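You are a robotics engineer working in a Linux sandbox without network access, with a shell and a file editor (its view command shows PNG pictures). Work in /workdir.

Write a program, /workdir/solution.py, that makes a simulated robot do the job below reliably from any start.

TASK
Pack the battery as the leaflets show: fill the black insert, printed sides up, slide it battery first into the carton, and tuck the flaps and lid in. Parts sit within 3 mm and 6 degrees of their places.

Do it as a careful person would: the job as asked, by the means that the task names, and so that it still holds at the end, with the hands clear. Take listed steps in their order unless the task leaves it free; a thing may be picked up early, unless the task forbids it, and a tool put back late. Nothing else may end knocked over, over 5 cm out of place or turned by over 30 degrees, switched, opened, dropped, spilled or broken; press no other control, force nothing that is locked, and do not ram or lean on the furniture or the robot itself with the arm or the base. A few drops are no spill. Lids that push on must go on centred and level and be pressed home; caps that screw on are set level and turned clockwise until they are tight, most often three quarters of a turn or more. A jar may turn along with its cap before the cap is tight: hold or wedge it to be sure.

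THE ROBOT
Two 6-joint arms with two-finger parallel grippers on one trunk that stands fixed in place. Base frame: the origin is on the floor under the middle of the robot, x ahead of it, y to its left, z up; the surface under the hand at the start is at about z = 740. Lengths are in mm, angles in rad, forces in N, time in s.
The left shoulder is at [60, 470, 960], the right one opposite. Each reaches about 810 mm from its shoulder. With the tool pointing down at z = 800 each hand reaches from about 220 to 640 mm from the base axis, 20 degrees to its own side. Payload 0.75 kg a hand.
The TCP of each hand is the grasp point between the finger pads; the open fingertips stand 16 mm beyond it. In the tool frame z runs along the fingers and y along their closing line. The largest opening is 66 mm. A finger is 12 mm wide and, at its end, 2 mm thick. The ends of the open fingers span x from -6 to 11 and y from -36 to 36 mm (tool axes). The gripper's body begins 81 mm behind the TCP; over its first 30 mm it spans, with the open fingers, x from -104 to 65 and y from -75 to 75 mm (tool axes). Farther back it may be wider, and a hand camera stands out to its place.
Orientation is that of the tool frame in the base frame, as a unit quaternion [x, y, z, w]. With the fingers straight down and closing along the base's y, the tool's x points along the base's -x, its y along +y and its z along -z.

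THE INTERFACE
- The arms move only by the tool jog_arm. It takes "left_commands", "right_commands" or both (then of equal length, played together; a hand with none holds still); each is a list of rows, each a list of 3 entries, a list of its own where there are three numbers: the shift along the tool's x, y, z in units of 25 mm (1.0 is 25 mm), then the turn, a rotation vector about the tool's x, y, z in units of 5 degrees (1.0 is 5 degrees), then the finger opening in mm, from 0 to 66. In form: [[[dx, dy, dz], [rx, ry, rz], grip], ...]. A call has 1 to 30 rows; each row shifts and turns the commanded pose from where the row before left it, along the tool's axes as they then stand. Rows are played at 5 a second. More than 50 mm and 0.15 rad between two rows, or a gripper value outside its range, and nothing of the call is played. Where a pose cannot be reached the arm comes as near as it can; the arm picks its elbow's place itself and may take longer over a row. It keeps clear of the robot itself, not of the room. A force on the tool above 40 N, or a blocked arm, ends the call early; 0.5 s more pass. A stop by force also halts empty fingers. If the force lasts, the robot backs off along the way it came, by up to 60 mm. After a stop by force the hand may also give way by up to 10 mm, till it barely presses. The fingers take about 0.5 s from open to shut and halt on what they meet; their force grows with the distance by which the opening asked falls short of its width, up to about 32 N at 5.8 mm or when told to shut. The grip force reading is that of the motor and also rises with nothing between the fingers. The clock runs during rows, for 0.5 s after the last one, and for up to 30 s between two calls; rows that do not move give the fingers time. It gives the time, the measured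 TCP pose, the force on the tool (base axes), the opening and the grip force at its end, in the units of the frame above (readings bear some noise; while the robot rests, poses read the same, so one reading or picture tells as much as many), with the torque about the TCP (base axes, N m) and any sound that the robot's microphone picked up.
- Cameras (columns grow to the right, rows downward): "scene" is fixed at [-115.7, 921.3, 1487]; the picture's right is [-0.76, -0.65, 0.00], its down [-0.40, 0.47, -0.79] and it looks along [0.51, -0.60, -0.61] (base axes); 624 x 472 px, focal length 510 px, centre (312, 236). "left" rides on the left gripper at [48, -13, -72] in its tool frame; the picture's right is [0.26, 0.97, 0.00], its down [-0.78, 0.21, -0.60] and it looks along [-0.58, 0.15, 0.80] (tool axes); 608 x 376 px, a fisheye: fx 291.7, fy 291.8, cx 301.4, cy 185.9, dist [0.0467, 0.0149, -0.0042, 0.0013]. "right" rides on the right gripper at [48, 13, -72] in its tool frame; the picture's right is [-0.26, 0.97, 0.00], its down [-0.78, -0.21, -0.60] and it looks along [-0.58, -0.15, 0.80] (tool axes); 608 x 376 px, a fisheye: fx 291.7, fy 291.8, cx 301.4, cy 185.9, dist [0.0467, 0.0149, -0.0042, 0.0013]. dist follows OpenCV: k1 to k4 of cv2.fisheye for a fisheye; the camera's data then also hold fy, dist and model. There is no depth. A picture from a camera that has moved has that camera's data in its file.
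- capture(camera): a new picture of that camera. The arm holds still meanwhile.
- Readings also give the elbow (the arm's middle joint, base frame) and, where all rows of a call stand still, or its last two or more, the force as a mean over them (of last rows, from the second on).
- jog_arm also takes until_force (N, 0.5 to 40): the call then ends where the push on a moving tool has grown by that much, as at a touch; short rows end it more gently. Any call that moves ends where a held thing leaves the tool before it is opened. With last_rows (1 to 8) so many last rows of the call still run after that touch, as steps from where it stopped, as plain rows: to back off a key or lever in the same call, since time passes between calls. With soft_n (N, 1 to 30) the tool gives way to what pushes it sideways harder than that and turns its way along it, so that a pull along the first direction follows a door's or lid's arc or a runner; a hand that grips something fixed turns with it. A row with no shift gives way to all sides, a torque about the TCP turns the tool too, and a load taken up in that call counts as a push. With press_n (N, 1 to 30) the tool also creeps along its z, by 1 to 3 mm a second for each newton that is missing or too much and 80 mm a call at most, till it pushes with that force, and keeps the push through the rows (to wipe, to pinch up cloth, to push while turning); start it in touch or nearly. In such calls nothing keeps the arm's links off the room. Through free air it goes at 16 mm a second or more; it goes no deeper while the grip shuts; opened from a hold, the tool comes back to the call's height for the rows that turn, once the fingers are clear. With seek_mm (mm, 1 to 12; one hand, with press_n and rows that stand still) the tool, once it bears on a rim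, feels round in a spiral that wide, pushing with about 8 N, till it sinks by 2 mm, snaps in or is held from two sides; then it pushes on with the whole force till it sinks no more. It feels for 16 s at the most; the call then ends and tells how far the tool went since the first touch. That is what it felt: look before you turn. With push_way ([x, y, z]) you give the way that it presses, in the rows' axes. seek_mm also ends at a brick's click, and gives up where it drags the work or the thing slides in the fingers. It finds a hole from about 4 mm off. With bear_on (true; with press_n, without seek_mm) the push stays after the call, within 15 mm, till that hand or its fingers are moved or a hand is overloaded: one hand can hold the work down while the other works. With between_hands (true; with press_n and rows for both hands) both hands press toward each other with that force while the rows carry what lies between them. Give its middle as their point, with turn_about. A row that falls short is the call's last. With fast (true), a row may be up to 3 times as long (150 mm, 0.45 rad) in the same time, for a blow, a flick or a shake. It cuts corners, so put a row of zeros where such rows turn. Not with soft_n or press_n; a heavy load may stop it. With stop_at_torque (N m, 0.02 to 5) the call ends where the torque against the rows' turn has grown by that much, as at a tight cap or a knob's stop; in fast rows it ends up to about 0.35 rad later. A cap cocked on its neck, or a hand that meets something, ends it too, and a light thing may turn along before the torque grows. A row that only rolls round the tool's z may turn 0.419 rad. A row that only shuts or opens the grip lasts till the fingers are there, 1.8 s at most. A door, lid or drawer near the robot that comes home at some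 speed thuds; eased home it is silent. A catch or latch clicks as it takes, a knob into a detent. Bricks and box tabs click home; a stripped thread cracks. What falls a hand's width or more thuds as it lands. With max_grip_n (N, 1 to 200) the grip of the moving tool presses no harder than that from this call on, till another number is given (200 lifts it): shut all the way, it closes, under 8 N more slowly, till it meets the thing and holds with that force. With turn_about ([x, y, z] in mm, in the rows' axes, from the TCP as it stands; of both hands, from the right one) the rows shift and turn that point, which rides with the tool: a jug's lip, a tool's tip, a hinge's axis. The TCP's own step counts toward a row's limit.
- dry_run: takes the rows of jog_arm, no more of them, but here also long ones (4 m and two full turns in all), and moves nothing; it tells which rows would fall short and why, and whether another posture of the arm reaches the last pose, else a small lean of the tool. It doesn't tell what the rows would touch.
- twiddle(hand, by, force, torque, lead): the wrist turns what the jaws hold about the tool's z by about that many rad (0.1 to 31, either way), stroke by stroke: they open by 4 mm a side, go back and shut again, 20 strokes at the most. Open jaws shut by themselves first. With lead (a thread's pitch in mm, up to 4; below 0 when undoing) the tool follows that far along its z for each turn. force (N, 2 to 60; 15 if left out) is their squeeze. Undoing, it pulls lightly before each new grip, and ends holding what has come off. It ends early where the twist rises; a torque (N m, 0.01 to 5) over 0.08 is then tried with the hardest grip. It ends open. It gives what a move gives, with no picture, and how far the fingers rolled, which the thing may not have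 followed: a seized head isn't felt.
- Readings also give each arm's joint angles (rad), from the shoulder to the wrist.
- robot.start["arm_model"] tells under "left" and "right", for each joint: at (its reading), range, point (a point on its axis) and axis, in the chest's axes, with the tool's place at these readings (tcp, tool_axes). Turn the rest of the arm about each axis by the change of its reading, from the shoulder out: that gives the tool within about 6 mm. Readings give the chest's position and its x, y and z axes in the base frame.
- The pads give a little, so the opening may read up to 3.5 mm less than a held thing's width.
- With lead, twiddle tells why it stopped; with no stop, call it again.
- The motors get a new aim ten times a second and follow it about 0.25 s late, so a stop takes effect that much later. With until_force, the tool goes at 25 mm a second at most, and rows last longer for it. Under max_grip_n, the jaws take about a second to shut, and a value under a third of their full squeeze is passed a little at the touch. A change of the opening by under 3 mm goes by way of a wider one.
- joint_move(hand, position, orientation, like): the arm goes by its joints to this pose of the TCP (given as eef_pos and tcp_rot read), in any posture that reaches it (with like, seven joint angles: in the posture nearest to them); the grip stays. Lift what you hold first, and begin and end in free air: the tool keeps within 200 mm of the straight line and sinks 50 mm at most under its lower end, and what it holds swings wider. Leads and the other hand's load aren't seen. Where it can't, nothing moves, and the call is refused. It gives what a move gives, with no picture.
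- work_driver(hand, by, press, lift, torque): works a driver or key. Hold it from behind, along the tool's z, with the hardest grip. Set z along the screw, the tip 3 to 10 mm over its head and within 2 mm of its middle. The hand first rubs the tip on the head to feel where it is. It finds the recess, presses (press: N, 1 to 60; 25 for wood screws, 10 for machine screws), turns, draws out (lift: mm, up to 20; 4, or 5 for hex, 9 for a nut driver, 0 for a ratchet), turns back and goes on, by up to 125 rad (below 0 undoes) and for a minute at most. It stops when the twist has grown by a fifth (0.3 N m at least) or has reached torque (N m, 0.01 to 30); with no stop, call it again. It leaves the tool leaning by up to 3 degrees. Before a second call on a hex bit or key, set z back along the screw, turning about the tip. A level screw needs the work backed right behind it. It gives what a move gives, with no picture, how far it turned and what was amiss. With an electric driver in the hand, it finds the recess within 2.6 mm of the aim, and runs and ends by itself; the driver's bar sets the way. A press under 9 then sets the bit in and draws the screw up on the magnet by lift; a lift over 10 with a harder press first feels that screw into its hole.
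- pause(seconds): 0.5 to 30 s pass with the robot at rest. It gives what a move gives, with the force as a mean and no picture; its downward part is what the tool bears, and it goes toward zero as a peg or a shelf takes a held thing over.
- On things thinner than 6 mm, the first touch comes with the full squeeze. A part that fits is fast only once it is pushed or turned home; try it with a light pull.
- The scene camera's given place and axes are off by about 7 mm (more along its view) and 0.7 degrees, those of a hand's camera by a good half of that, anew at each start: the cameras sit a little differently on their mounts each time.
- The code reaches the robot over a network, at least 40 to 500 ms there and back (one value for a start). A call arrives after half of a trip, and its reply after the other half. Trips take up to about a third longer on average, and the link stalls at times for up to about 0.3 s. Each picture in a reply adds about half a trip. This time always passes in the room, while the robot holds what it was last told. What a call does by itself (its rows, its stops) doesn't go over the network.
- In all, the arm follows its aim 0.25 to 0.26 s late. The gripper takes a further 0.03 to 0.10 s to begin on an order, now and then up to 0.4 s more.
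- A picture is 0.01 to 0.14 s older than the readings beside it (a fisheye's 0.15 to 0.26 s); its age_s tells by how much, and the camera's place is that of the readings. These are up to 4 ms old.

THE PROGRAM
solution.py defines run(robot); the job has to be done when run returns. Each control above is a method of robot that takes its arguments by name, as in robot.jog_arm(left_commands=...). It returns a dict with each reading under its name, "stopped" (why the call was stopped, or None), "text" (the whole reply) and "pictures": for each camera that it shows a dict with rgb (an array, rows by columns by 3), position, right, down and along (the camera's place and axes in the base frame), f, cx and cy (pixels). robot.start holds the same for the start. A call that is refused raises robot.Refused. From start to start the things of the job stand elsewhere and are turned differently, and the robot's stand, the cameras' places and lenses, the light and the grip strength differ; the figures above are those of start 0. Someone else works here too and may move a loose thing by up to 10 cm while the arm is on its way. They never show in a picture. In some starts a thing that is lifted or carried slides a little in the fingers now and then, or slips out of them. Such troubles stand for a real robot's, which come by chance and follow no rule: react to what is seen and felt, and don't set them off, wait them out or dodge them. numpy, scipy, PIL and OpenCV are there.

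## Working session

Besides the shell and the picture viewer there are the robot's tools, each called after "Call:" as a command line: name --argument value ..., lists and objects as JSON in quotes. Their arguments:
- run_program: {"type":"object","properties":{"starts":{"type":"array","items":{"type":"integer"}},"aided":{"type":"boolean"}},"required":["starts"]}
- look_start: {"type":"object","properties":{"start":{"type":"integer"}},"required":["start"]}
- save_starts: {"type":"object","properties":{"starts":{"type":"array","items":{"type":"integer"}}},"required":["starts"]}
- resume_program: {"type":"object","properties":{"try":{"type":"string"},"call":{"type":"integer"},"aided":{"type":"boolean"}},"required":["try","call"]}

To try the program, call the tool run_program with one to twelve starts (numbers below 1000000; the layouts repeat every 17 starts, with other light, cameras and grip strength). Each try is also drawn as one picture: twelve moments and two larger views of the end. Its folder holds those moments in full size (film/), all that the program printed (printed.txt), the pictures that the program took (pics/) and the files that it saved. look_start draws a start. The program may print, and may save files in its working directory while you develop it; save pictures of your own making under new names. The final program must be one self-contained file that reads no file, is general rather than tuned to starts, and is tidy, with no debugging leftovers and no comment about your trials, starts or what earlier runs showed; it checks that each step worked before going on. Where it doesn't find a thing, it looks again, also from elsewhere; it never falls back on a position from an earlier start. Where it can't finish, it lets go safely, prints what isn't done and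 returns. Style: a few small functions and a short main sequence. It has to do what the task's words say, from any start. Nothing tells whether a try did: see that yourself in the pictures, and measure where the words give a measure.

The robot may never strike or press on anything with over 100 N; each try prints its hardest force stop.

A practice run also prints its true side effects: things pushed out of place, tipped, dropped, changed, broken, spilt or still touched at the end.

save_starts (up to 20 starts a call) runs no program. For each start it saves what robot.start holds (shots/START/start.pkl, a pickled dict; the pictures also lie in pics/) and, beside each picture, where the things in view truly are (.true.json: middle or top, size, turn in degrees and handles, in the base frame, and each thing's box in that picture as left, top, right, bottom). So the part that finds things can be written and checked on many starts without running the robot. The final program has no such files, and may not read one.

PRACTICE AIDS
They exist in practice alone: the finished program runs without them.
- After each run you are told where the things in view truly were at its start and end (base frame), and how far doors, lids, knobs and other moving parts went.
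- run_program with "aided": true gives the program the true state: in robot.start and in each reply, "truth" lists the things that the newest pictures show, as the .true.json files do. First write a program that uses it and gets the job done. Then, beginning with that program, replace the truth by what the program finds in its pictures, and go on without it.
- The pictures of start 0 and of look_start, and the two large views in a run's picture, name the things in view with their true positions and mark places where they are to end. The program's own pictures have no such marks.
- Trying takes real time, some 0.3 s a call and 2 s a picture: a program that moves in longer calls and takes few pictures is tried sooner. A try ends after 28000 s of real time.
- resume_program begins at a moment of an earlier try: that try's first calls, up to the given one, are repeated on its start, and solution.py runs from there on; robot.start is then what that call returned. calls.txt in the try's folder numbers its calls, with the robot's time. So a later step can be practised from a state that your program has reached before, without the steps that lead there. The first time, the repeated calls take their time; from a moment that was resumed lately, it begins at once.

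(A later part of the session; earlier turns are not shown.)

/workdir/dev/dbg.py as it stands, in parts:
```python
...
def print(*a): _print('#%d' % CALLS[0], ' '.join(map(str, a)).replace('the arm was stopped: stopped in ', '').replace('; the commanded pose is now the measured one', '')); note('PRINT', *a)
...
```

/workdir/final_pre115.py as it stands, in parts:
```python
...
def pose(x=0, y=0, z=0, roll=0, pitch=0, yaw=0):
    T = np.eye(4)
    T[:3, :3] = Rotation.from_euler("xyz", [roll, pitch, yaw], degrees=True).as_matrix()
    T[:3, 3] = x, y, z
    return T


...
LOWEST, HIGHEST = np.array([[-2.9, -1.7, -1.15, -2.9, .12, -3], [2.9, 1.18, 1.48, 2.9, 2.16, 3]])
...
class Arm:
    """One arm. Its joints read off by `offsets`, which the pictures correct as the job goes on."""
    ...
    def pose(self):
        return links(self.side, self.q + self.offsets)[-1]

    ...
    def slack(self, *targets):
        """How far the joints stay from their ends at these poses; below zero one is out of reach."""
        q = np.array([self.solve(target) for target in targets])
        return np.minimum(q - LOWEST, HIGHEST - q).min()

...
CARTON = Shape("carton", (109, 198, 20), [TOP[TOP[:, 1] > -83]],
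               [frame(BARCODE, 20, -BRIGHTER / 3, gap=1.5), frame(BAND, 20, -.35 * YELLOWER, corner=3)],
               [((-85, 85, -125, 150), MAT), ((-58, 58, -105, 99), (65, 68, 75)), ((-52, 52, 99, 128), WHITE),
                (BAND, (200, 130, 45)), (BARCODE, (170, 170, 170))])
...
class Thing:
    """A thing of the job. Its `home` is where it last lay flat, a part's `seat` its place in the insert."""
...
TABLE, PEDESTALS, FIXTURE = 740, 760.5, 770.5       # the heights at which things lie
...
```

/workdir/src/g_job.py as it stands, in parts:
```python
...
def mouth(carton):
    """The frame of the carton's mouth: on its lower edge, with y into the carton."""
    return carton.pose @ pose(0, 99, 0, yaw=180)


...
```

Call:
run_program --starts '[88,89,90,91,92,93,94,95,96,97]'

```text
start 88: the program ran to its end; ended at 627 s after 304 calls; force stops 0; side effects: none; picture: runs/116_start88/film.png
truly, at the start (base frame, mm): pocket insert middle [255.0, 59.0, 747.0], turned -95.0 degrees; replacement battery middle [392.0, 47.0, 762.0], turned -79.0 degrees; warranty booklet middle [430.0, -139.0, 761.0], turned -79.0 degrees; adhesive strip pack middle [383.0, -57.0, 761.0], turned -79.0 degrees; adhesive strip pack middle [441.0, -45.0, 761.0], turned -79.0 degrees; open battery carton middle [320.0, 340.0, 780.0], turned 180.0 degrees; dust flap middle [376.0, 232.0, 781.0], turned to 105.0 degrees (shut 0.0, open 150.0); tuck tongue middle [320.0, 216.0, 768.0], turned to 80.0 degrees (shut -20.0, open 90.0); carton lid middle [320.0, 231.0, 769.0], turned to 100.0 degrees (shut 0.0, open 175.0); dust flap middle [264.0, 232.0, 781.0], turned to 105.0 degrees (shut 0.0, open 150.0); parts rest middle [410.0, -41.0, 750.0],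 turned -79.0 degrees; white cell nest middle [475.0, -438.0, 746.0], turned -90.0 degrees; leaflet middle [672.0, -74.0, 873.0], turned -90.0 degrees; blue cell nest middle [475.0, -523.0, 746.0], turned -90.0 degrees; slim sample battery middle [625.0, -447.0, 762.0], turned 0.0 degrees; leaflet middle [655.0, 375.0, 873.0], turned -82.0 degrees
truly, at the end (base frame, mm): open battery carton middle [319.0, 340.0, 780.0], turned 180.0 degrees; tuck tongue middle [319.0, 243.0, 788.0], turned to -7.5 degrees (shut -20.0, open 90.0); white cell nest middle [475.0, -438.0, 746.0], turned -90.0 degrees; carton lid middle [319.0, 238.0, 780.0], turned to 11.7 degrees (shut 0.0, open 175.0); blue cell nest middle [475.0, -523.0, 746.0], turned -90.0 degrees; yellow cell nest middle [475.0, -608.0, 746.0], turned -90.0 degrees; leaflet middle [655.0, 375.0, 873.0], turned -82.0 degrees; slim sample battery middle [625.0, -447.0, 762.0], turned 0.0 degrees; short sample battery middle [625.0, -525.0, 762.0], turned 0.0 degrees; cell rest middle [625.0, -525.0, 750.0], turned -90.0 degrees; long sample battery middle [625.0, -603.0, 762.0], turned 0.0 degrees; folded red t-shirt middle [370.0, 798.0, 769.0], turned -89.0 degrees; folded grey t-shirt middle [366.0, 788.0, 749.0], turned -91.0 degrees
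truly, parts that move: dust flap turns from 0 (shut) to 150 (open) degrees: 105 at the start, 105 to 105 on the way, 105 at the end; tuck tongue turns from -20 (shut) to 90 (open) degrees: 80 at the start, -25 to 80.1 on the way, -7.5 at the end; carton lid turns from 0 (shut) to 175 (open) degrees: 100 at the start, -0 to 100.2 on the way, 11.7 at the end; dust flap turns from 0 (shut) to 150 (open) degrees: 105 at the start, 27.5 to 105 on the way, 36.3 at the end; dust flap turns from 0 (shut) to 150 (open) degrees: 105 at the start, 5.8 to 105 on the way, 5.8 at the end; dust flap turns from 0 (shut) to 150 (open) degrees: 105 at the start, 105 to 105 on the way, 105 at the end; dust flap turns from 0 (shut) to 150 (open) degrees: 105 at the start, 105 to 105 on the way, 105 at the end; dust flap turns from 0 (shut) to 150 (open) degrees: 105 at the start, 105 to 105 on the way, 105 at the end
Trying again: the strip pack is not where it was
The battery is packed.

start 89: the program ran to its end; ended at 497 s after 276 calls; force stops 0; side effects: none; picture: runs/116_start89/film.png
truly, at the start (base frame, mm): pocket insert middle [242.0, 241.0, 747.0], turned -99.0 degrees; replacement battery middle [450.0, 200.0, 762.0], turned -91.0 degrees; warranty booklet middle [447.0, 10.0, 761.0], turned -91.0 degrees; adhesive strip pack middle [419.0, 101.0, 761.0], turned -91.0 degrees; adhesive strip pack middle [479.0, 100.0, 761.0], turned -91.0 degrees; open battery carton middle [320.0, 490.0, 780.0], turned 180.0 degrees; dust flap middle [376.0, 382.0, 781.0], turned to 105.0 degrees (shut 0.0, open 150.0); tuck tongue middle [320.0, 366.0, 768.0], turned to 80.0 degrees (shut -20.0, open 90.0); carton lid middle [320.0, 381.0, 769.0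], turned to 100.0 degrees (shut 0.0, open 175.0); yellow cell nest middle [475.0, -458.0, 746.0], turned -90.0 degrees; blue cell nest middle [475.0, -373.0, 746.0], turned -90.0 degrees; long sample battery middle [625.0, -453.0, 762.0], turned 0.0 degrees; parts rest middle [449.0, 110.0, 750.0], turned -91.0 degrees; short sample battery middle [625.0, -375.0, 762.0], turned 0.0 degrees; white cell nest middle [475.0, -288.0, 746.0], turned -90.0 degrees; cell rest middle [625.0, -375.0, 750.0], turned -90.0 degrees
truly, at the end (base frame, mm): open battery carton middle [321.0, 490.0, 780.0], turned 180.0 degrees; tuck tongue middle [321.0, 394.0, 788.0], turned to -7.2 degrees (shut -20.0, open 90.0); carton lid middle [321.0, 388.0, 780.0], turned to 11.3 degrees (shut 0.0, open 175.0); yellow cell nest middle [475.0, -458.0, 746.0], turned -90.0 degrees; blue cell nest middle [475.0, -373.0, 746.0], turned -90.0 degrees; white cell nest middle [475.0, -288.0, 746.0], turned -90.0 degrees; long sample battery middle [625.0, -453.0, 762.0], turned 0.0 degrees; short sample battery middle [625.0, -375.0, 762.0], turned 0.0 degrees; cell rest middle [625.0, -375.0, 750.0], turned -90.0 degrees; leaflet middle [673.0, 528.0, 873.0], turned -101.0 degrees; slim sample battery middle [625.0, -297.0, 762.0], turned 0.0 degrees; parts rest middle [449.0, 110.0, 750.0], turned -91.0 degrees
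truly, parts that move: dust flap turns from 0 (shut) to 150 (open) degrees: 105 at the start, 1.7 to 105 on the way, 5.6 at the end; tuck tongue turns from -20 (shut) to 90 (open) degrees: 80 at the start, -25 to 80.1 on the way, -7.2 at the end; carton lid turns from 0 (shut) to 175 (open) degrees: 100 at the start, -0 to 100.2 on the way, 11.3 at the end; dust flap turns from 0 (shut) to 150 (open) degrees: 105 at the start, -0 to 105 on the way, 42.6 at the end; dust flap turns from 0 (shut) to 150 (open) degrees: 105 at the start, 43.2 to 105 on the way, 44.1 at the end; dust flap turns from 0 (shut) to 150 (open) degrees: 105 at the start, 105 to 105 on the way, 105 at the end; dust flap turns from 0 (shut) to 150 (open) degrees: 105 at the start, 105 to 105 on the way, 105 at the end; dust flap turns from 0 (shut) to 150 (open) degrees: 105 at the start, 105 to 105 on the way, 105 at the end
Trying again: the strip pack does not lie in its pocket
The battery is packed.

start 90: the program ran to its end; ended at 515 s after 240 calls; force stops 0; side effects: none; picture: runs/116_start90/film.png
truly, at the start (base frame, mm): pocket insert middle [331.0, 127.0, 747.0], turned -102.0 degrees; replacement battery middle [490.0, 247.0, 762.0], turned -91.0 degrees; warranty booklet middle [486.0, 57.0, 761.0], turned -91.0 degrees; adhesive strip pack middle [458.0, 148.0, 761.0], turned -91.0 degrees; adhesive strip pack middle [518.0, 146.0, 761.0], turned -91.0 degrees; open battery carton middle [420.0, 440.0, 780.0], turned 180.0 degrees; dust flap middle [364.0, 332.0, 781.0], turned to 105.0 degrees (shut 0.0, open 150.0); tuck tongue middle [420.0, 316.0, 768.0], turned to 80.0 degrees (shut -20.0, open 90.0); carton lid middle [420.0, 331.0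, 769.0], turned to 100.0 degrees (shut 0.0, open 175.0); dust flap middle [476.0, 332.0, 781.0], turned to 105.0 degrees (shut 0.0, open 150.0); parts rest middle [488.0, 157.0, 750.0], turned -91.0 degrees; leaflet middle [740.0, 30.0, 873.0], turned -88.0 degrees
truly, at the end (base frame, mm): open battery carton middle [420.0, 440.0, 780.0], turned 180.0 degrees; tuck tongue middle [420.0, 343.0, 788.0], turned to -7.7 degrees (shut -20.0, open 90.0); carton lid middle [420.0, 338.0, 780.0], turned to 12.0 degrees (shut 0.0, open 175.0); blue cell nest middle [575.0, -423.0, 746.0], turned -90.0 degrees; yellow cell nest middle [575.0, -508.0, 746.0], turned -90.0 degrees; white cell nest middle [575.0, -338.0, 746.0], turned -90.0 degrees; parts rest middle [488.0, 157.0, 750.0], turned -91.0 degrees; leaflet middle [728.0, 488.0, 873.0], turned -88.0 degrees
truly, parts that move: dust flap turns from 0 (shut) to 150 (open) degrees: 105 at the start, -0 to 105 on the way, 42.4 at the end; tuck tongue turns from -20 (shut) to 90 (open) degrees: 80 at the start, -25 to 80.1 on the way, -7.7 at the end; carton lid turns from 0 (shut) to 175 (open) degrees: 100 at the start, -0 to 100.4 on the way, 12 at the end; dust flap turns from 0 (shut) to 150 (open) degrees: 105 at the start, 1.7 to 105 on the way, 5.9 at the end; dust flap turns from 0 (shut) to 150 (open) degrees: 105 at the start, 105 to 105 on the way, 105 at the end; dust flap turns from 0 (shut) to 150 (open) degrees: 105 at the start, 105 to 105 on the way, 105 at the end; dust flap turns from 0 (shut) to 150 (open) degrees: 105 at the start, 105 to 105 on the way, 105 at the end; dust flap turns from 0 (shut) to 150 (open) degrees: 105 at the start, -0 to 105 on the way, 43.5 at the end
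The battery is packed.

start 91: the program ran to its end; ended at 508 s after 269 calls; force stops 0; side effects: none; picture: runs/116_start91/film.png
truly, at the start (base frame, mm): pocket insert middle [270.0, 175.0, 747.0], turned -78.0 degrees; replacement battery middle [421.0, 94.0, 762.0], turned -87.0 degrees; warranty booklet middle [429.0, -95.0, 761.0], turned -87.0 degrees; adhesive strip pack middle [395.0, -7.0, 761.0], turned -87.0 degrees; adhesive strip pack middle [455.0, -4.0, 761.0], turned -87.0 degrees; open battery carton middle [320.0, 390.0, 780.0], turned 180.0 degrees; dust flap middle [376.0, 282.0, 781.0], turned to 105.0 degrees (shut 0.0, open 150.0); tuck tongue middle [320.0, 266.0, 768.0], turned to 80.0 degrees (shut -20.0, open 90.0); carton lid middle [320.0, 281.0, 769.0], turned to 100.0 degrees (shut 0.0, open 175.0); dust flap middle [264.0, 282.0, 781.0], turned to 105.0 degrees (shut 0.0, open 150.0); parts rest middle [425.0, 4.0, 750.0], turned -87.0 degrees; leaflet middle [615.0, -35.0, 873.0], turned -95.0 degrees; leaflet middle [633.0, 426.0, 873.0], turned -88.0 degrees
truly, at the end (base frame, mm): open battery carton middle [319.0, 390.0, 780.0], turned -180.0 degrees; tuck tongue middle [319.0, 294.0, 788.0], turned to -7.4 degrees (shut -20.0, open 90.0); carton lid middle [319.0, 288.0, 780.0], turned to 11.5 degrees (shut 0.0, open 175.0); white cell nest middle [475.0, -388.0, 746.0], turned -90.0 degrees; blue cell nest middle [475.0, -473.0, 746.0], turned -90.0 degrees; yellow cell nest middle [475.0, -558.0, 746.0], turned -90.0 degrees; leaflet middle [633.0, 426.0, 873.0], turned -88.0 degrees; slim sample battery middle [625.0, -397.0, 762.0], turned 0.0 degrees; short sample battery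 middle [625.0, -475.0, 762.0], turned 0.0 degrees; cell rest middle [625.0, -475.0, 750.0], turned -90.0 degrees; long sample battery middle [625.0, -553.0, 762.0], turned 0.0 degrees
truly, parts that move: dust flap turns from 0 (shut) to 150 (open) degrees: 105 at the start, 105 to 105 on the way, 105 at the end; tuck tongue turns from -20 (shut) to 90 (open) degrees: 80 at the start, -25 to 80 on the way, -7.4 at the end; carton lid turns from 0 (shut) to 175 (open) degrees: 100 at the start, -0 to 100.6 on the way, 11.5 at the end; dust flap turns from 0 (shut) to 150 (open) degrees: 105 at the start, 1.7 to 105 on the way, 5.7 at the end; dust flap turns from 0 (shut) to 150 (open) degrees: 105 at the start, -0 to 105 on the way, 43.2 at the end; dust flap turns from 0 (shut) to 150 (open) degrees: 105 at the start, -0 to 105 on the way, 5.7 at the end; dust flap turns from 0 (shut) to 150 (open) degrees: 105 at the start, 105 to 105 on the way, 105 at the end; dust flap turns from 0 (shut) to 150 (open) degrees: 105 at the start, 105 to 105 on the way, 105 at the end
The battery is packed.

start 92: the program ran to its end; ended at 533 s after 262 calls; force stops 0; side effects: none; picture: runs/116_start92/film.png
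truly, at the start (base frame, mm): pocket insert middle [237.0, 213.0, 747.0], turned -111.0 degrees; replacement battery middle [449.0, 154.0, 762.0], turned -88.0 degrees; warranty booklet middle [457.0, -35.0, 761.0], turned -88.0 degrees; adhesive strip pack middle [423.0, 53.0, 761.0], turned -88.0 degrees; adhesive strip pack middle [483.0, 56.0, 761.0], turned -88.0 degrees; open battery carton middle [320.0, 490.0, 780.0], turned 180.0 degrees; parts rest middle [452.0, 65.0, 750.0], turned -88.0 degrees; dust flap middle [376.0, 382.0, 781.0], turned to 105.0 degrees (shut 0.0, open 150.0); tuck tongue middle [320.0, 366.0, 768.0], turned to 80.0 degrees (shut -20.0, open 90.0); carton lid middle [320.0, 381.0, 769.0], turned to 100.0 degrees (shut 0.0, open 175.0); dust flap middle [264.0, 382.0, 781.0], turned to 105.0 degrees (shut 0.0, open 150.0); leaflet middle [656.0, 64.0, 873.0], turned -86.0 degrees; white cell nest middle [475.0, -288.0, 746.0], turned -90.0 degrees; leaflet middle [549.0, 523.0, 873.0], turned -97.0 degrees; blue cell nest middle [475.0, -373.0, 746.0], turned -90.0 degrees; slim sample battery middle [625.0, -297.0, 762.0], turned 0.0 degrees
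truly, at the end (base frame, mm): open battery carton middle [321.0, 490.0, 780.0], turned 180.0 degrees; tuck tongue middle [321.0, 394.0, 788.0], turned to -7.2 degrees (shut -20.0, open 90.0); carton lid middle [321.0, 388.0, 780.0], turned to 11.3 degrees (shut 0.0, open 175.0); leaflet middle [549.0, 523.0, 873.0], turned -97.0 degrees; yellow cell nest middle [475.0, -458.0, 746.0], turned -90.0 degrees; blue cell nest middle [475.0, -373.0, 746.0], turned -90.0 degrees; white cell nest middle [475.0, -288.0, 746.0], turned -90.0 degrees; long sample battery middle [625.0, -453.0, 762.0], turned 0.0 degrees; short sample battery middle [625.0, -375.0, 762.0], turned 0.0 degrees; cell rest middle [625.0, -375.0, 750.0], turned -90.0 degrees; slim sample battery middle [625.0, -297.0, 762.0], turned 0.0 degrees
truly, parts that move: dust flap turns from 0 (shut) to 150 (open) degrees: 105 at the start, 1.7 to 105 on the way, 5.6 at the end; tuck tongue turns from -20 (shut) to 90 (open) degrees: 80 at the start, -25 to 80.1 on the way, -7.2 at the end; carton lid turns from 0 (shut) to 175 (open) degrees: 100 at the start, -0 to 100.2 on the way, 11.3 at the end; dust flap turns from 0 (shut) to 150 (open) degrees: 105 at the start, -0 to 105 on the way, 43.8 at the end; dust flap turns from 0 (shut) to 150 (open) degrees: 105 at the start, 5.6 to 105 on the way, 5.6 at the end; dust flap turns from 0 (shut) to 150 (open) degrees: 105 at the start, 105 to 105 on the way, 105 at the end; dust flap turns from 0 (shut) to 150 (open) degrees: 105 at the start, 105 to 105 on the way, 105 at the end; dust flap turns from 0 (shut) to 150 (open) degrees: 105 at the start, -0 to 105 on the way, 43.5 at the end
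The battery is packed.

start 93: the program ran to its end; ended at 503 s after 281 calls; force stops 0; side effects: none; picture: runs/116_start93/film.png
truly, at the start (base frame, mm): pocket insert middle [302.0, 167.0, 747.0], turned -88.0 degrees; replacement battery middle [444.0, 164.0, 762.0], turned -84.0 degrees; warranty booklet middle [463.0, -25.0, 761.0], turned -84.0 degrees; adhesive strip pack middle [424.0, 61.0, 761.0], turned -84.0 degrees; adhesive strip pack middle [484.0, 68.0, 761.0], turned -84.0 degrees; open battery carton middle [370.0, 490.0, 780.0], turned 180.0 degrees; dust flap middle [314.0, 382.0, 781.0], turned to 105.0 degrees (shut 0.0, open 150.0); tuck tongue middle [370.0, 366.0, 768.0], turned to 80.0 degrees (shut -20.0, open 90.0); carton lid middle [370.0, 381.0, 769.0], turned to 100.0 degrees (shut 0.0, open 175.0); dust flap middle [426.0, 382.0, 781.0], turned to 105.0 degrees (shut 0.0, open 150.0); parts rest middle [453.0, 74.0, 750.0], turned -84.0 degrees; leaflet middle [704.0, 69.0, 873.0], turned -93.0 degrees; white cell nest middle [525.0, -288.0, 746.0], turned -90.0 degrees
truly, at the end (base frame, mm): open battery carton middle [370.0, 490.0, 780.0], turned 180.0 degrees; tuck tongue middle [370.0, 393.0, 788.0], turned to -7.6 degrees (shut -20.0, open 90.0); carton lid middle [370.0, 388.0, 780.0], turned to 11.8 degrees (shut 0.0, open 175.0); yellow cell nest middle [525.0, -458.0, 746.0], turned -90.0 degrees; blue cell nest middle [525.0, -373.0, 746.0], turned -90.0 degrees; white cell nest middle [525.0, -288.0, 746.0], turned -90.0 degrees; leaflet middle [646.0, 530.0, 873.0], turned -86.0 degrees; long sample battery middle [675.0, -453.0, 762.0], turned 0.0 degrees; short sample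 battery middle [675.0, -375.0, 762.0], turned 0.0 degrees; cell rest middle [675.0, -375.0, 750.0], turned -90.0 degrees; slim sample battery middle [675.0, -297.0, 762.0], turned 0.0 degrees
truly, parts that move: dust flap turns from 0 (shut) to 150 (open) degrees: 105 at the start, -0 to 105 on the way, 44.7 at the end; tuck tongue turns from -20 (shut) to 90 (open) degrees: 80 at the start, -25 to 80.1 on the way, -7.6 at the end; carton lid turns from 0 (shut) to 175 (open) degrees: 100 at the start, -0 to 109.5 on the way, 11.8 at the end; dust flap turns from 0 (shut) to 150 (open) degrees: 105 at the start, 1.7 to 105 on the way, 5.8 at the end; dust flap turns from 0 (shut) to 150 (open) degrees: 105 at the start, 105 to 105 on the way, 105 at the end; dust flap turns from 0 (shut) to 150 (open) degrees: 105 at the start, 105 to 105 on the way, 105 at the end; dust flap turns from 0 (shut) to 150 (open) degrees: 105 at the start, 105 to 105 on the way, 105 at the end; dust flap turns from 0 (shut) to 150 (open) degrees: 105 at the start, 42.8 to 105 on the way, 43.6 at the end
The battery is packed.

start 94: the program ran to its end; ended at 885 s after 450 calls; force stops 0; side effects: none; picture: runs/116_start94/film.png
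truly, at the start (base frame, mm): pocket insert middle [248.0, -57.0, 747.0], turned -103.0 degrees; replacement battery middle [434.0, 79.0, 762.0], turned -95.0 degrees; warranty booklet middle [417.0, -110.0, 761.0], turned -95.0 degrees; adhesive strip pack middle [395.0, -18.0, 761.0], turned -95.0 degrees; adhesive strip pack middle [455.0, -23.0, 761.0], turned -95.0 degrees; open battery carton middle [320.0, 340.0, 780.0], turned 180.0 degrees; tuck tongue middle [320.0, 216.0, 768.0], turned to 80.0 degrees (shut -20.0, open 90.0); parts rest middle [426.0, -10.0, 750.0], turned -95.0 degrees; carton lid middle [320.0, 231.0, 769.0], turned to 100.0 degrees (shut 0.0, open 175.0); dust flap middle [376.0, 232.0, 781.0], turned to 105.0 degrees (shut 0.0, open 150.0); leaflet middle [650.0, -89.0, 873.0], turned -89.0 degrees; white cell nest middle [475.0, -438.0, 746.0], turned -90.0 degrees; blue cell nest middle [475.0, -523.0, 746.0], turned -90.0 degrees; slim sample battery middle [625.0, -447.0, 762.0], turned 0.0 degrees
truly, at the end (base frame, mm): pocket insert middle [319.0, 342.0, 779.0], turned -90.0 degrees; open battery carton middle [321.0, 340.0, 780.0], turned 180.0 degrees; dust flap middle [273.0, 235.0, 781.0], turned to 45.4 degrees (shut 0.0, open 150.0); dust flap middle [368.0, 235.0, 781.0], turned to 45.5 degrees (shut 0.0, open 150.0); carton lid middle [321.0, 233.0, 766.0], turned to 124.2 degrees (shut 0.0, open 175.0); tuck tongue middle [321.0, 221.0, 758.0], turned to 95.0 degrees (shut -20.0, open 90.0); parts rest middle [426.0, -10.0, 750.0], turned -95.0 degrees; white cell nest middle [475.0, -438.0, 746.0], turned -90.0 degrees; blue cell nest middle [475.0, -523.0, 746.0], turned -90.0 degrees; yellow cell nest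 middle [475.0, -608.0, 746.0], turned -90.0 degrees; leaflet middle [629.0, 370.0, 873.0], turned -90.0 degrees; slim sample battery middle [625.0, -447.0, 762.0], turned 0.0 degrees; short sample battery middle [625.0, -525.0, 762.0], turned 0.0 degrees; cell rest middle [625.0, -525.0, 750.0], turned -90.0 degrees; long sample battery middle [625.0, -603.0, 762.0], turned 0.0 degrees; leaflet middle [650.0, -89.0, 873.0], turned -89.0 degrees
truly, parts that move: tuck tongue turns from -20 (shut) to 90 (open) degrees: 80 at the start, 80 to 95 on the way, 95 at the end; carton lid turns from 0 (shut) to 175 (open) degrees: 100 at the start, 100 to 150.6 on the way, 124.2 at the end; dust flap turns from 0 (shut) to 150 (open) degrees: 105 at the start, 105 to 105 on the way, 105 at the end; dust flap turns from 0 (shut) to 150 (open) degrees: 105 at the start, 44.6 to 105 on the way, 45.5 at the end; dust flap turns from 0 (shut) to 150 (open) degrees: 105 at the start, -0 to 105 on the way, 44.8 at the end; dust flap turns from 0 (shut) to 150 (open) degrees: 105 at the start, 105 to 105 on the way, 105 at the end; dust flap turns from 0 (shut) to 150 (open) degrees: 105 at the start, 105 to 105 on the way, 105 at the end; dust flap turns from 0 (shut) to 150 (open) degrees: 105 at the start, 105 to 105 on the way, 105 at the end
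Trying again: the arm was stopped: stopped in row 10 (left hand): the held thing left the tool; the commanded pose is now the measured one
Trying again: the booklet had to be nudged
Trying again: the lid is not tucked in
Trying again: the lid is not tucked in
Trying again: the lid is not tucked in
Trying again: the lid is not tucked in
Not done: tuck lid (the lid is not tucked in)

start 95: the program ran to its end; ended at 532 s after 276 calls; force stops 0; side effects: none; picture: runs/116_start95/film.png
truly, at the start (base frame, mm): pocket insert middle [338.0, 189.0, 747.0], turned -79.0 degrees; replacement battery middle [542.0, 271.0, 762.0], turned -105.0 degrees; warranty booklet middle [493.0, 87.0, 761.0], turned -105.0 degrees; adhesive strip pack middle [487.0, 182.0, 761.0], turned -105.0 degrees; adhesive strip pack middle [545.0, 166.0, 761.0], turned -105.0 degrees; open battery carton middle [420.0, 490.0, 780.0], turned 180.0 degrees; dust flap middle [364.0, 382.0, 781.0], turned to 105.0 degrees (shut 0.0, open 150.0); tuck tongue middle [420.0, 366.0, 768.0], turned to 80.0 degrees (shut -20.0, open 90.0); carton lid middle [420.0, 381.0, 769.0], turned to 100.0 degrees (shut 0.0, open 175.0); parts rest middle [519.0, 184.0, 750.0], turned -105.0 degrees
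truly, at the end (base frame, mm): open battery carton middle [421.0, 490.0, 780.0], turned 180.0 degrees; tuck tongue middle [420.0, 393.0, 788.0], turned to -7.4 degrees (shut -20.0, open 90.0); carton lid middle [420.0, 388.0, 780.0], turned to 11.6 degrees (shut 0.0, open 175.0); yellow cell nest middle [575.0, -458.0, 746.0], turned -90.0 degrees; blue cell nest middle [575.0, -373.0, 746.0], turned -90.0 degrees; white cell nest middle [575.0, -288.0, 746.0], turned -90.0 degrees; parts rest middle [519.0, 184.0, 750.0], turned -105.0 degrees
truly, parts that move: dust flap turns from 0 (shut) to 150 (open) degrees: 105 at the start, 5.7 to 105 on the way, 5.7 at the end; tuck tongue turns from -20 (shut) to 90 (open) degrees: 80 at the start, -25 to 80.1 on the way, -7.4 at the end; carton lid turns from 0 (shut) to 175 (open) degrees: 100 at the start, -0 to 100.2 on the way, 11.6 at the end; dust flap turns from 0 (shut) to 150 (open) degrees: 105 at the start, 5.7 to 105 on the way, 5.7 at the end; dust flap turns from 0 (shut) to 150 (open) degrees: 105 at the start, 105 to 105 on the way, 105 at the end; dust flap turns from 0 (shut) to 150 (open) degrees: 105 at the start, 105 to 105 on the way, 105 at the end; dust flap turns from 0 (shut) to 150 (open) degrees: 105 at the start, 105 to 105 on the way, 105 at the end; dust flap turns from 0 (shut) to 150 (open) degrees: 105 at the start, 105 to 105 on the way, 105 at the end
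The battery is packed.

start 96: the program ran to its end; ended at 613 s after 294 calls; force stops 0; side effects: none; picture: runs/116_start96/film.png
truly, at the start (base frame, mm): pocket insert middle [389.0, -64.0, 747.0], turned 91.0 degrees; replacement battery middle [568.0, 184.0, 762.0], turned -96.0 degrees; warranty booklet middle [548.0, -5.0, 761.0], turned -96.0 degrees; adhesive strip pack middle [528.0, 88.0, 761.0], turned -96.0 degrees; adhesive strip pack middle [587.0, 81.0, 761.0], turned -96.0 degrees; open battery carton middle [470.0, 390.0, 780.0], turned 180.0 degrees; tuck tongue middle [470.0, 266.0, 768.0], turned to 80.0 degrees (shut -20.0, open 90.0); carton lid middle [470.0, 281.0, 769.0], turned to 100.0 degrees (shut 0.0, open 175.0); dust flap middle [526.0, 282.0, 781.0], turned to 105.0 degrees (shut 0.0, open 150.0); white cell nest middle [625.0, -388.0, 746.0], turned -90.0 degrees; parts rest middle [559.0, 94.0, 750.0], turned -96.0 degrees
truly, at the end (base frame, mm): open battery carton middle [469.0, 390.0, 780.0], turned -180.0 degrees; tuck tongue middle [469.0, 294.0, 788.0], turned to -6.9 degrees (shut -20.0, open 90.0); carton lid middle [469.0, 288.0, 780.0], turned to 10.9 degrees (shut 0.0, open 175.0); white cell nest middle [625.0, -388.0, 746.0], turned -90.0 degrees; blue cell nest middle [625.0, -473.0, 746.0], turned -90.0 degrees; yellow cell nest middle [625.0, -558.0, 746.0], turned -90.0 degrees
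truly, parts that move: tuck tongue turns from -20 (shut) to 90 (open) degrees: 80 at the start, -25 to 80.1 on the way, -6.9 at the end; carton lid turns from 0 (shut) to 175 (open) degrees: 100 at the start, -0 to 100.2 on the way, 10.9 at the end; dust flap turns from 0 (shut) to 150 (open) degrees: 105 at the start, 5.5 to 105 on the way, 5.5 at the end; dust flap turns from 0 (shut) to 150 (open) degrees: 105 at the start, -0 to 105 on the way, 38.2 at the end; dust flap turns from 0 (shut) to 150 (open) degrees: 105 at the start, 44.3 to 105 on the way, 44.3 at the end; dust flap turns from 0 (shut) to 150 (open) degrees: 105 at the start, -0 to 105 on the way, 5.5 at the end; dust flap turns from 0 (shut) to 150 (open) degrees: 105 at the start, 1.7 to 105 on the way, 5.5 at the end; dust flap turns from 0 (shut) to 150 (open) degrees: 44.1 at the start, 44.1 to 44.1 on the way, 44.1 at the end
The battery is packed.

start 97: the program ran to its end; ended at 475 s after 281 calls; force stops 0; side effects: none; picture: runs/116_start97/film.png
truly, at the start (base frame, mm): pocket insert middle [301.0, 131.0, 747.0], turned -65.0 degrees; replacement battery middle [520.0, 231.0, 762.0], turned -92.0 degrees; warranty booklet middle [515.0, 41.0, 761.0], turned -92.0 degrees; adhesive strip pack middle [488.0, 132.0, 761.0], turned -92.0 degrees; adhesive strip pack middle [548.0, 130.0, 761.0], turned -92.0 degrees; open battery carton middle [370.0, 440.0, 780.0], turned 180.0 degrees; dust flap middle [426.0, 332.0, 781.0], turned to 105.0 degrees (shut 0.0, open 150.0); tuck tongue middle [370.0, 316.0, 768.0], turned to 80.0 degrees (shut -20.0, open 90.0); carton lid middle [370.0, 331.0, 769.0], turned to 100.0 degrees (shut 0.0, open 175.0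); dust flap middle [314.0, 332.0, 781.0], turned to 105.0 degrees (shut 0.0, open 150.0); parts rest middle [518.0, 141.0, 750.0], turned -92.0 degrees; leaflet middle [689.0, 35.0, 873.0], turned -90.0 degrees; leaflet middle [712.0, 483.0, 873.0], turned -94.0 degrees; white cell nest middle [525.0, -338.0, 746.0], turned -90.0 degrees
truly, at the end (base frame, mm): open battery carton middle [370.0, 440.0, 780.0], turned 180.0 degrees; tuck tongue middle [370.0, 344.0, 788.0], turned to -7.3 degrees (shut -20.0, open 90.0); carton lid middle [370.0, 338.0, 780.0], turned to 11.3 degrees (shut 0.0, open 175.0); blue cell nest middle [525.0, -423.0, 746.0], turned -90.0 degrees; yellow cell nest middle [525.0, -508.0, 746.0], turned -90.0 degrees; white cell nest middle [525.0, -338.0, 746.0], turned -90.0 degrees; short sample battery middle [675.0, -425.0, 762.0], turned 0.0 degrees; leaflet middle [712.0, 483.0, 873.0], turned -94.0 degrees; long sample battery middle [675.0, -503.0, 762.0], turned 0.0 degrees; slim sample battery middle [675.0, -347.0, 762.0], turned 0.0 degrees; cell rest middle [675.0, -425.0, 750.0], turned -90.0 degrees; parts rest middle [518.0, 141.0, 750.0], turned -92.0 degrees
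truly, parts that move: dust flap turns from 0 (shut) to 150 (open) degrees: 105 at the start, 1.7 to 105 on the way, 5.6 at the end; tuck tongue turns from -20 (shut) to 90 (open) degrees: 80 at the start, -25 to 80.1 on the way, -7.3 at the end; carton lid turns from 0 (shut) to 175 (open) degrees: 100 at the start, -0 to 100.3 on the way, 11.3 at the end; dust flap turns from 0 (shut) to 150 (open) degrees: 105 at the start, -0 to 105 on the way, 5.6 at the end; dust flap turns from 0 (shut) to 150 (open) degrees: 105 at the start, 5.6 to 105 on the way, 5.6 at the end; dust flap turns from 0 (shut) to 150 (open) degrees: 105 at the start, 1.7 to 105 on the way, 1.7 at the end; dust flap turns from 0 (shut) to 150 (open) degrees: 105 at the start, 105 to 105 on the way, 105 at the end; dust flap turns from 0 (shut) to 150 (open) degrees: 105 at the start, 105 to 105 on the way, 105 at the end
The battery is packed.
```

```bash
cd /workdir && cat > t83.py <<'EOF'
from off import *
arm=Arm(Rb,'left')
C=[(320,340),(320,390),(320,440),(320,490),(370,340),(370,440),(370,490),(370,540),(420,440),(420,490),(470,390)]
def row(name,f): print('%-28s'%name,*['%5.2f'%arm.slack(*[mouth(Thing(CARTON,pose(x,y,FIXTURE,yaw=180)))@h for h in f]) for x,y in C])
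for r in (38,44,48,52,56): row('front roll %d'%r,[pose(0,y,z)@pose(roll=r)@pose(0,29,0) for y,z in ((-41,-23),(-20,-23),(-25,0))])
for yaw in (-90,90):
  for r in (30,38,-30,-38):
    f=pose(yaw=yaw)@pose(roll=r)@pose(0,29*np.sign(r),0)
    side=np.sign(f[0,2])
    row('side yaw %d roll %d s%d'%(yaw,r,side),[pose(side*x,y,z)@f for x,y,z in ((62,-12,-24),(46,-12,-24),(46,-16,0))])
for yaw in (0,180):
  for p in (40,-30,-40):
    f=pose(yaw=yaw,pitch=p); side=np.sign(f[0,2])
    row('side yaw %d pitch %d s%d'%(yaw,p,side),[pose(side*x,y,z)@f for x,y,z in ((62,-12,-24),(46,-12,-24),(46,-16,0))])
print(pose(roll=38)[:3,2], LOWEST,HIGHEST)
EOF
python3 t83.py; python3 - <<'EOF'
import glob,cv2,numpy as np
P=sorted(glob.glob('/workdir/runs/116_start94/pics/*.png'),key=lambda p:int(p.split('/')[-1].split('_')[0]))
ims=[cv2.imread(p) for p in (P[-13],P[-11],P[-10],P[-9])]
cv2.imwrite('/workdir/v/a.png',np.vstack([np.hstack(ims[:2]),np.hstack(ims[2:])]))
EOF
```

```text
front roll 38                 0.45  0.54  0.61  0.68  0.37  0.54  0.60  0.65  0.45  0.52  0.26
front roll 44                 0.38  0.47  0.55  0.62  0.30  0.48  0.55  0.60  0.40  0.47  0.19
front roll 48                 0.33  0.43  0.51  0.57  0.25  0.44  0.51  0.56  0.36  0.43  0.15
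front roll 52                 0.28  0.38  0.46  0.53  0.20  0.40  0.47  0.52  0.31  0.39  0.10
front roll 56                 0.23  0.34  0.42  0.49  0.15  0.35  0.42  0.48  0.27  0.35  0.04
side yaw -90 roll 30 s-1      0.36  0.31  0.26  0.21  0.31  0.20  0.14  0.09  0.15  0.08  0.19
side yaw -90 roll 38 s-1      0.48  0.44  0.28  0.15  0.43  0.36  0.28  0.07  0.28  0.25  0.27
side yaw -90 roll -30 s1      0.45  0.51  0.55  0.58  0.33  0.44  0.47  0.49  0.30  0.33  0.03
side yaw -90 roll -38 s1      0.36  0.42  0.46  0.49  0.22  0.34  0.37  0.39  0.18  0.22 -0.24
side yaw 90 roll 30 s1        0.46  0.51  0.55  0.58  0.34  0.44  0.47  0.49  0.30  0.34  0.04
side yaw 90 roll 38 s1        0.36  0.42  0.46  0.49  0.23  0.34  0.37  0.39  0.19  0.22 -0.24
side yaw 90 roll -30 s-1      0.35  0.30  0.26  0.20  0.22  0.19  0.13  0.08  0.15  0.07 -0.12
side yaw 90 roll -38 s-1      0.48  0.42  0.27  0.14  0.42  0.35  0.27  0.03  0.28  0.25  0.26
side yaw 0 pitch 40 s1        0.23  0.29  0.33  0.36  0.06  0.20  0.23  0.25 -0.01  0.05 -0.27
side yaw 0 pitch -30 s-1      0.36  0.30  0.05 -0.12  0.32  0.20 -0.01 -0.11  0.17  0.12  0.18
side yaw 0 pitch -40 s-1      0.21  0.00 -0.10 -0.12  0.28 -0.10 -0.10 -0.13  0.01 -0.10  0.31
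side yaw 180 pitch 40 s-1     0.54  0.41  0.25  0.11  0.49  0.33  0.21  0.03  0.41  0.28  0.34
side yaw 180 pitch -30 s1     0.26  0.17  0.09  0.01  0.24  0.09  0.00 -0.08  0.09  0.00 -0.24
side yaw 180 pitch -40 s1     0.24  0.15  0.07 -0.00  0.09  0.08 -0.00 -0.08  0.03  0.01 -0.27
[ 0.   -0.62  0.79] [-2.9  -1.7  -1.15 -2.9   0.12 -3.  ] [2.9  1.18 1.48 2.9  2.16 3.  ]
```

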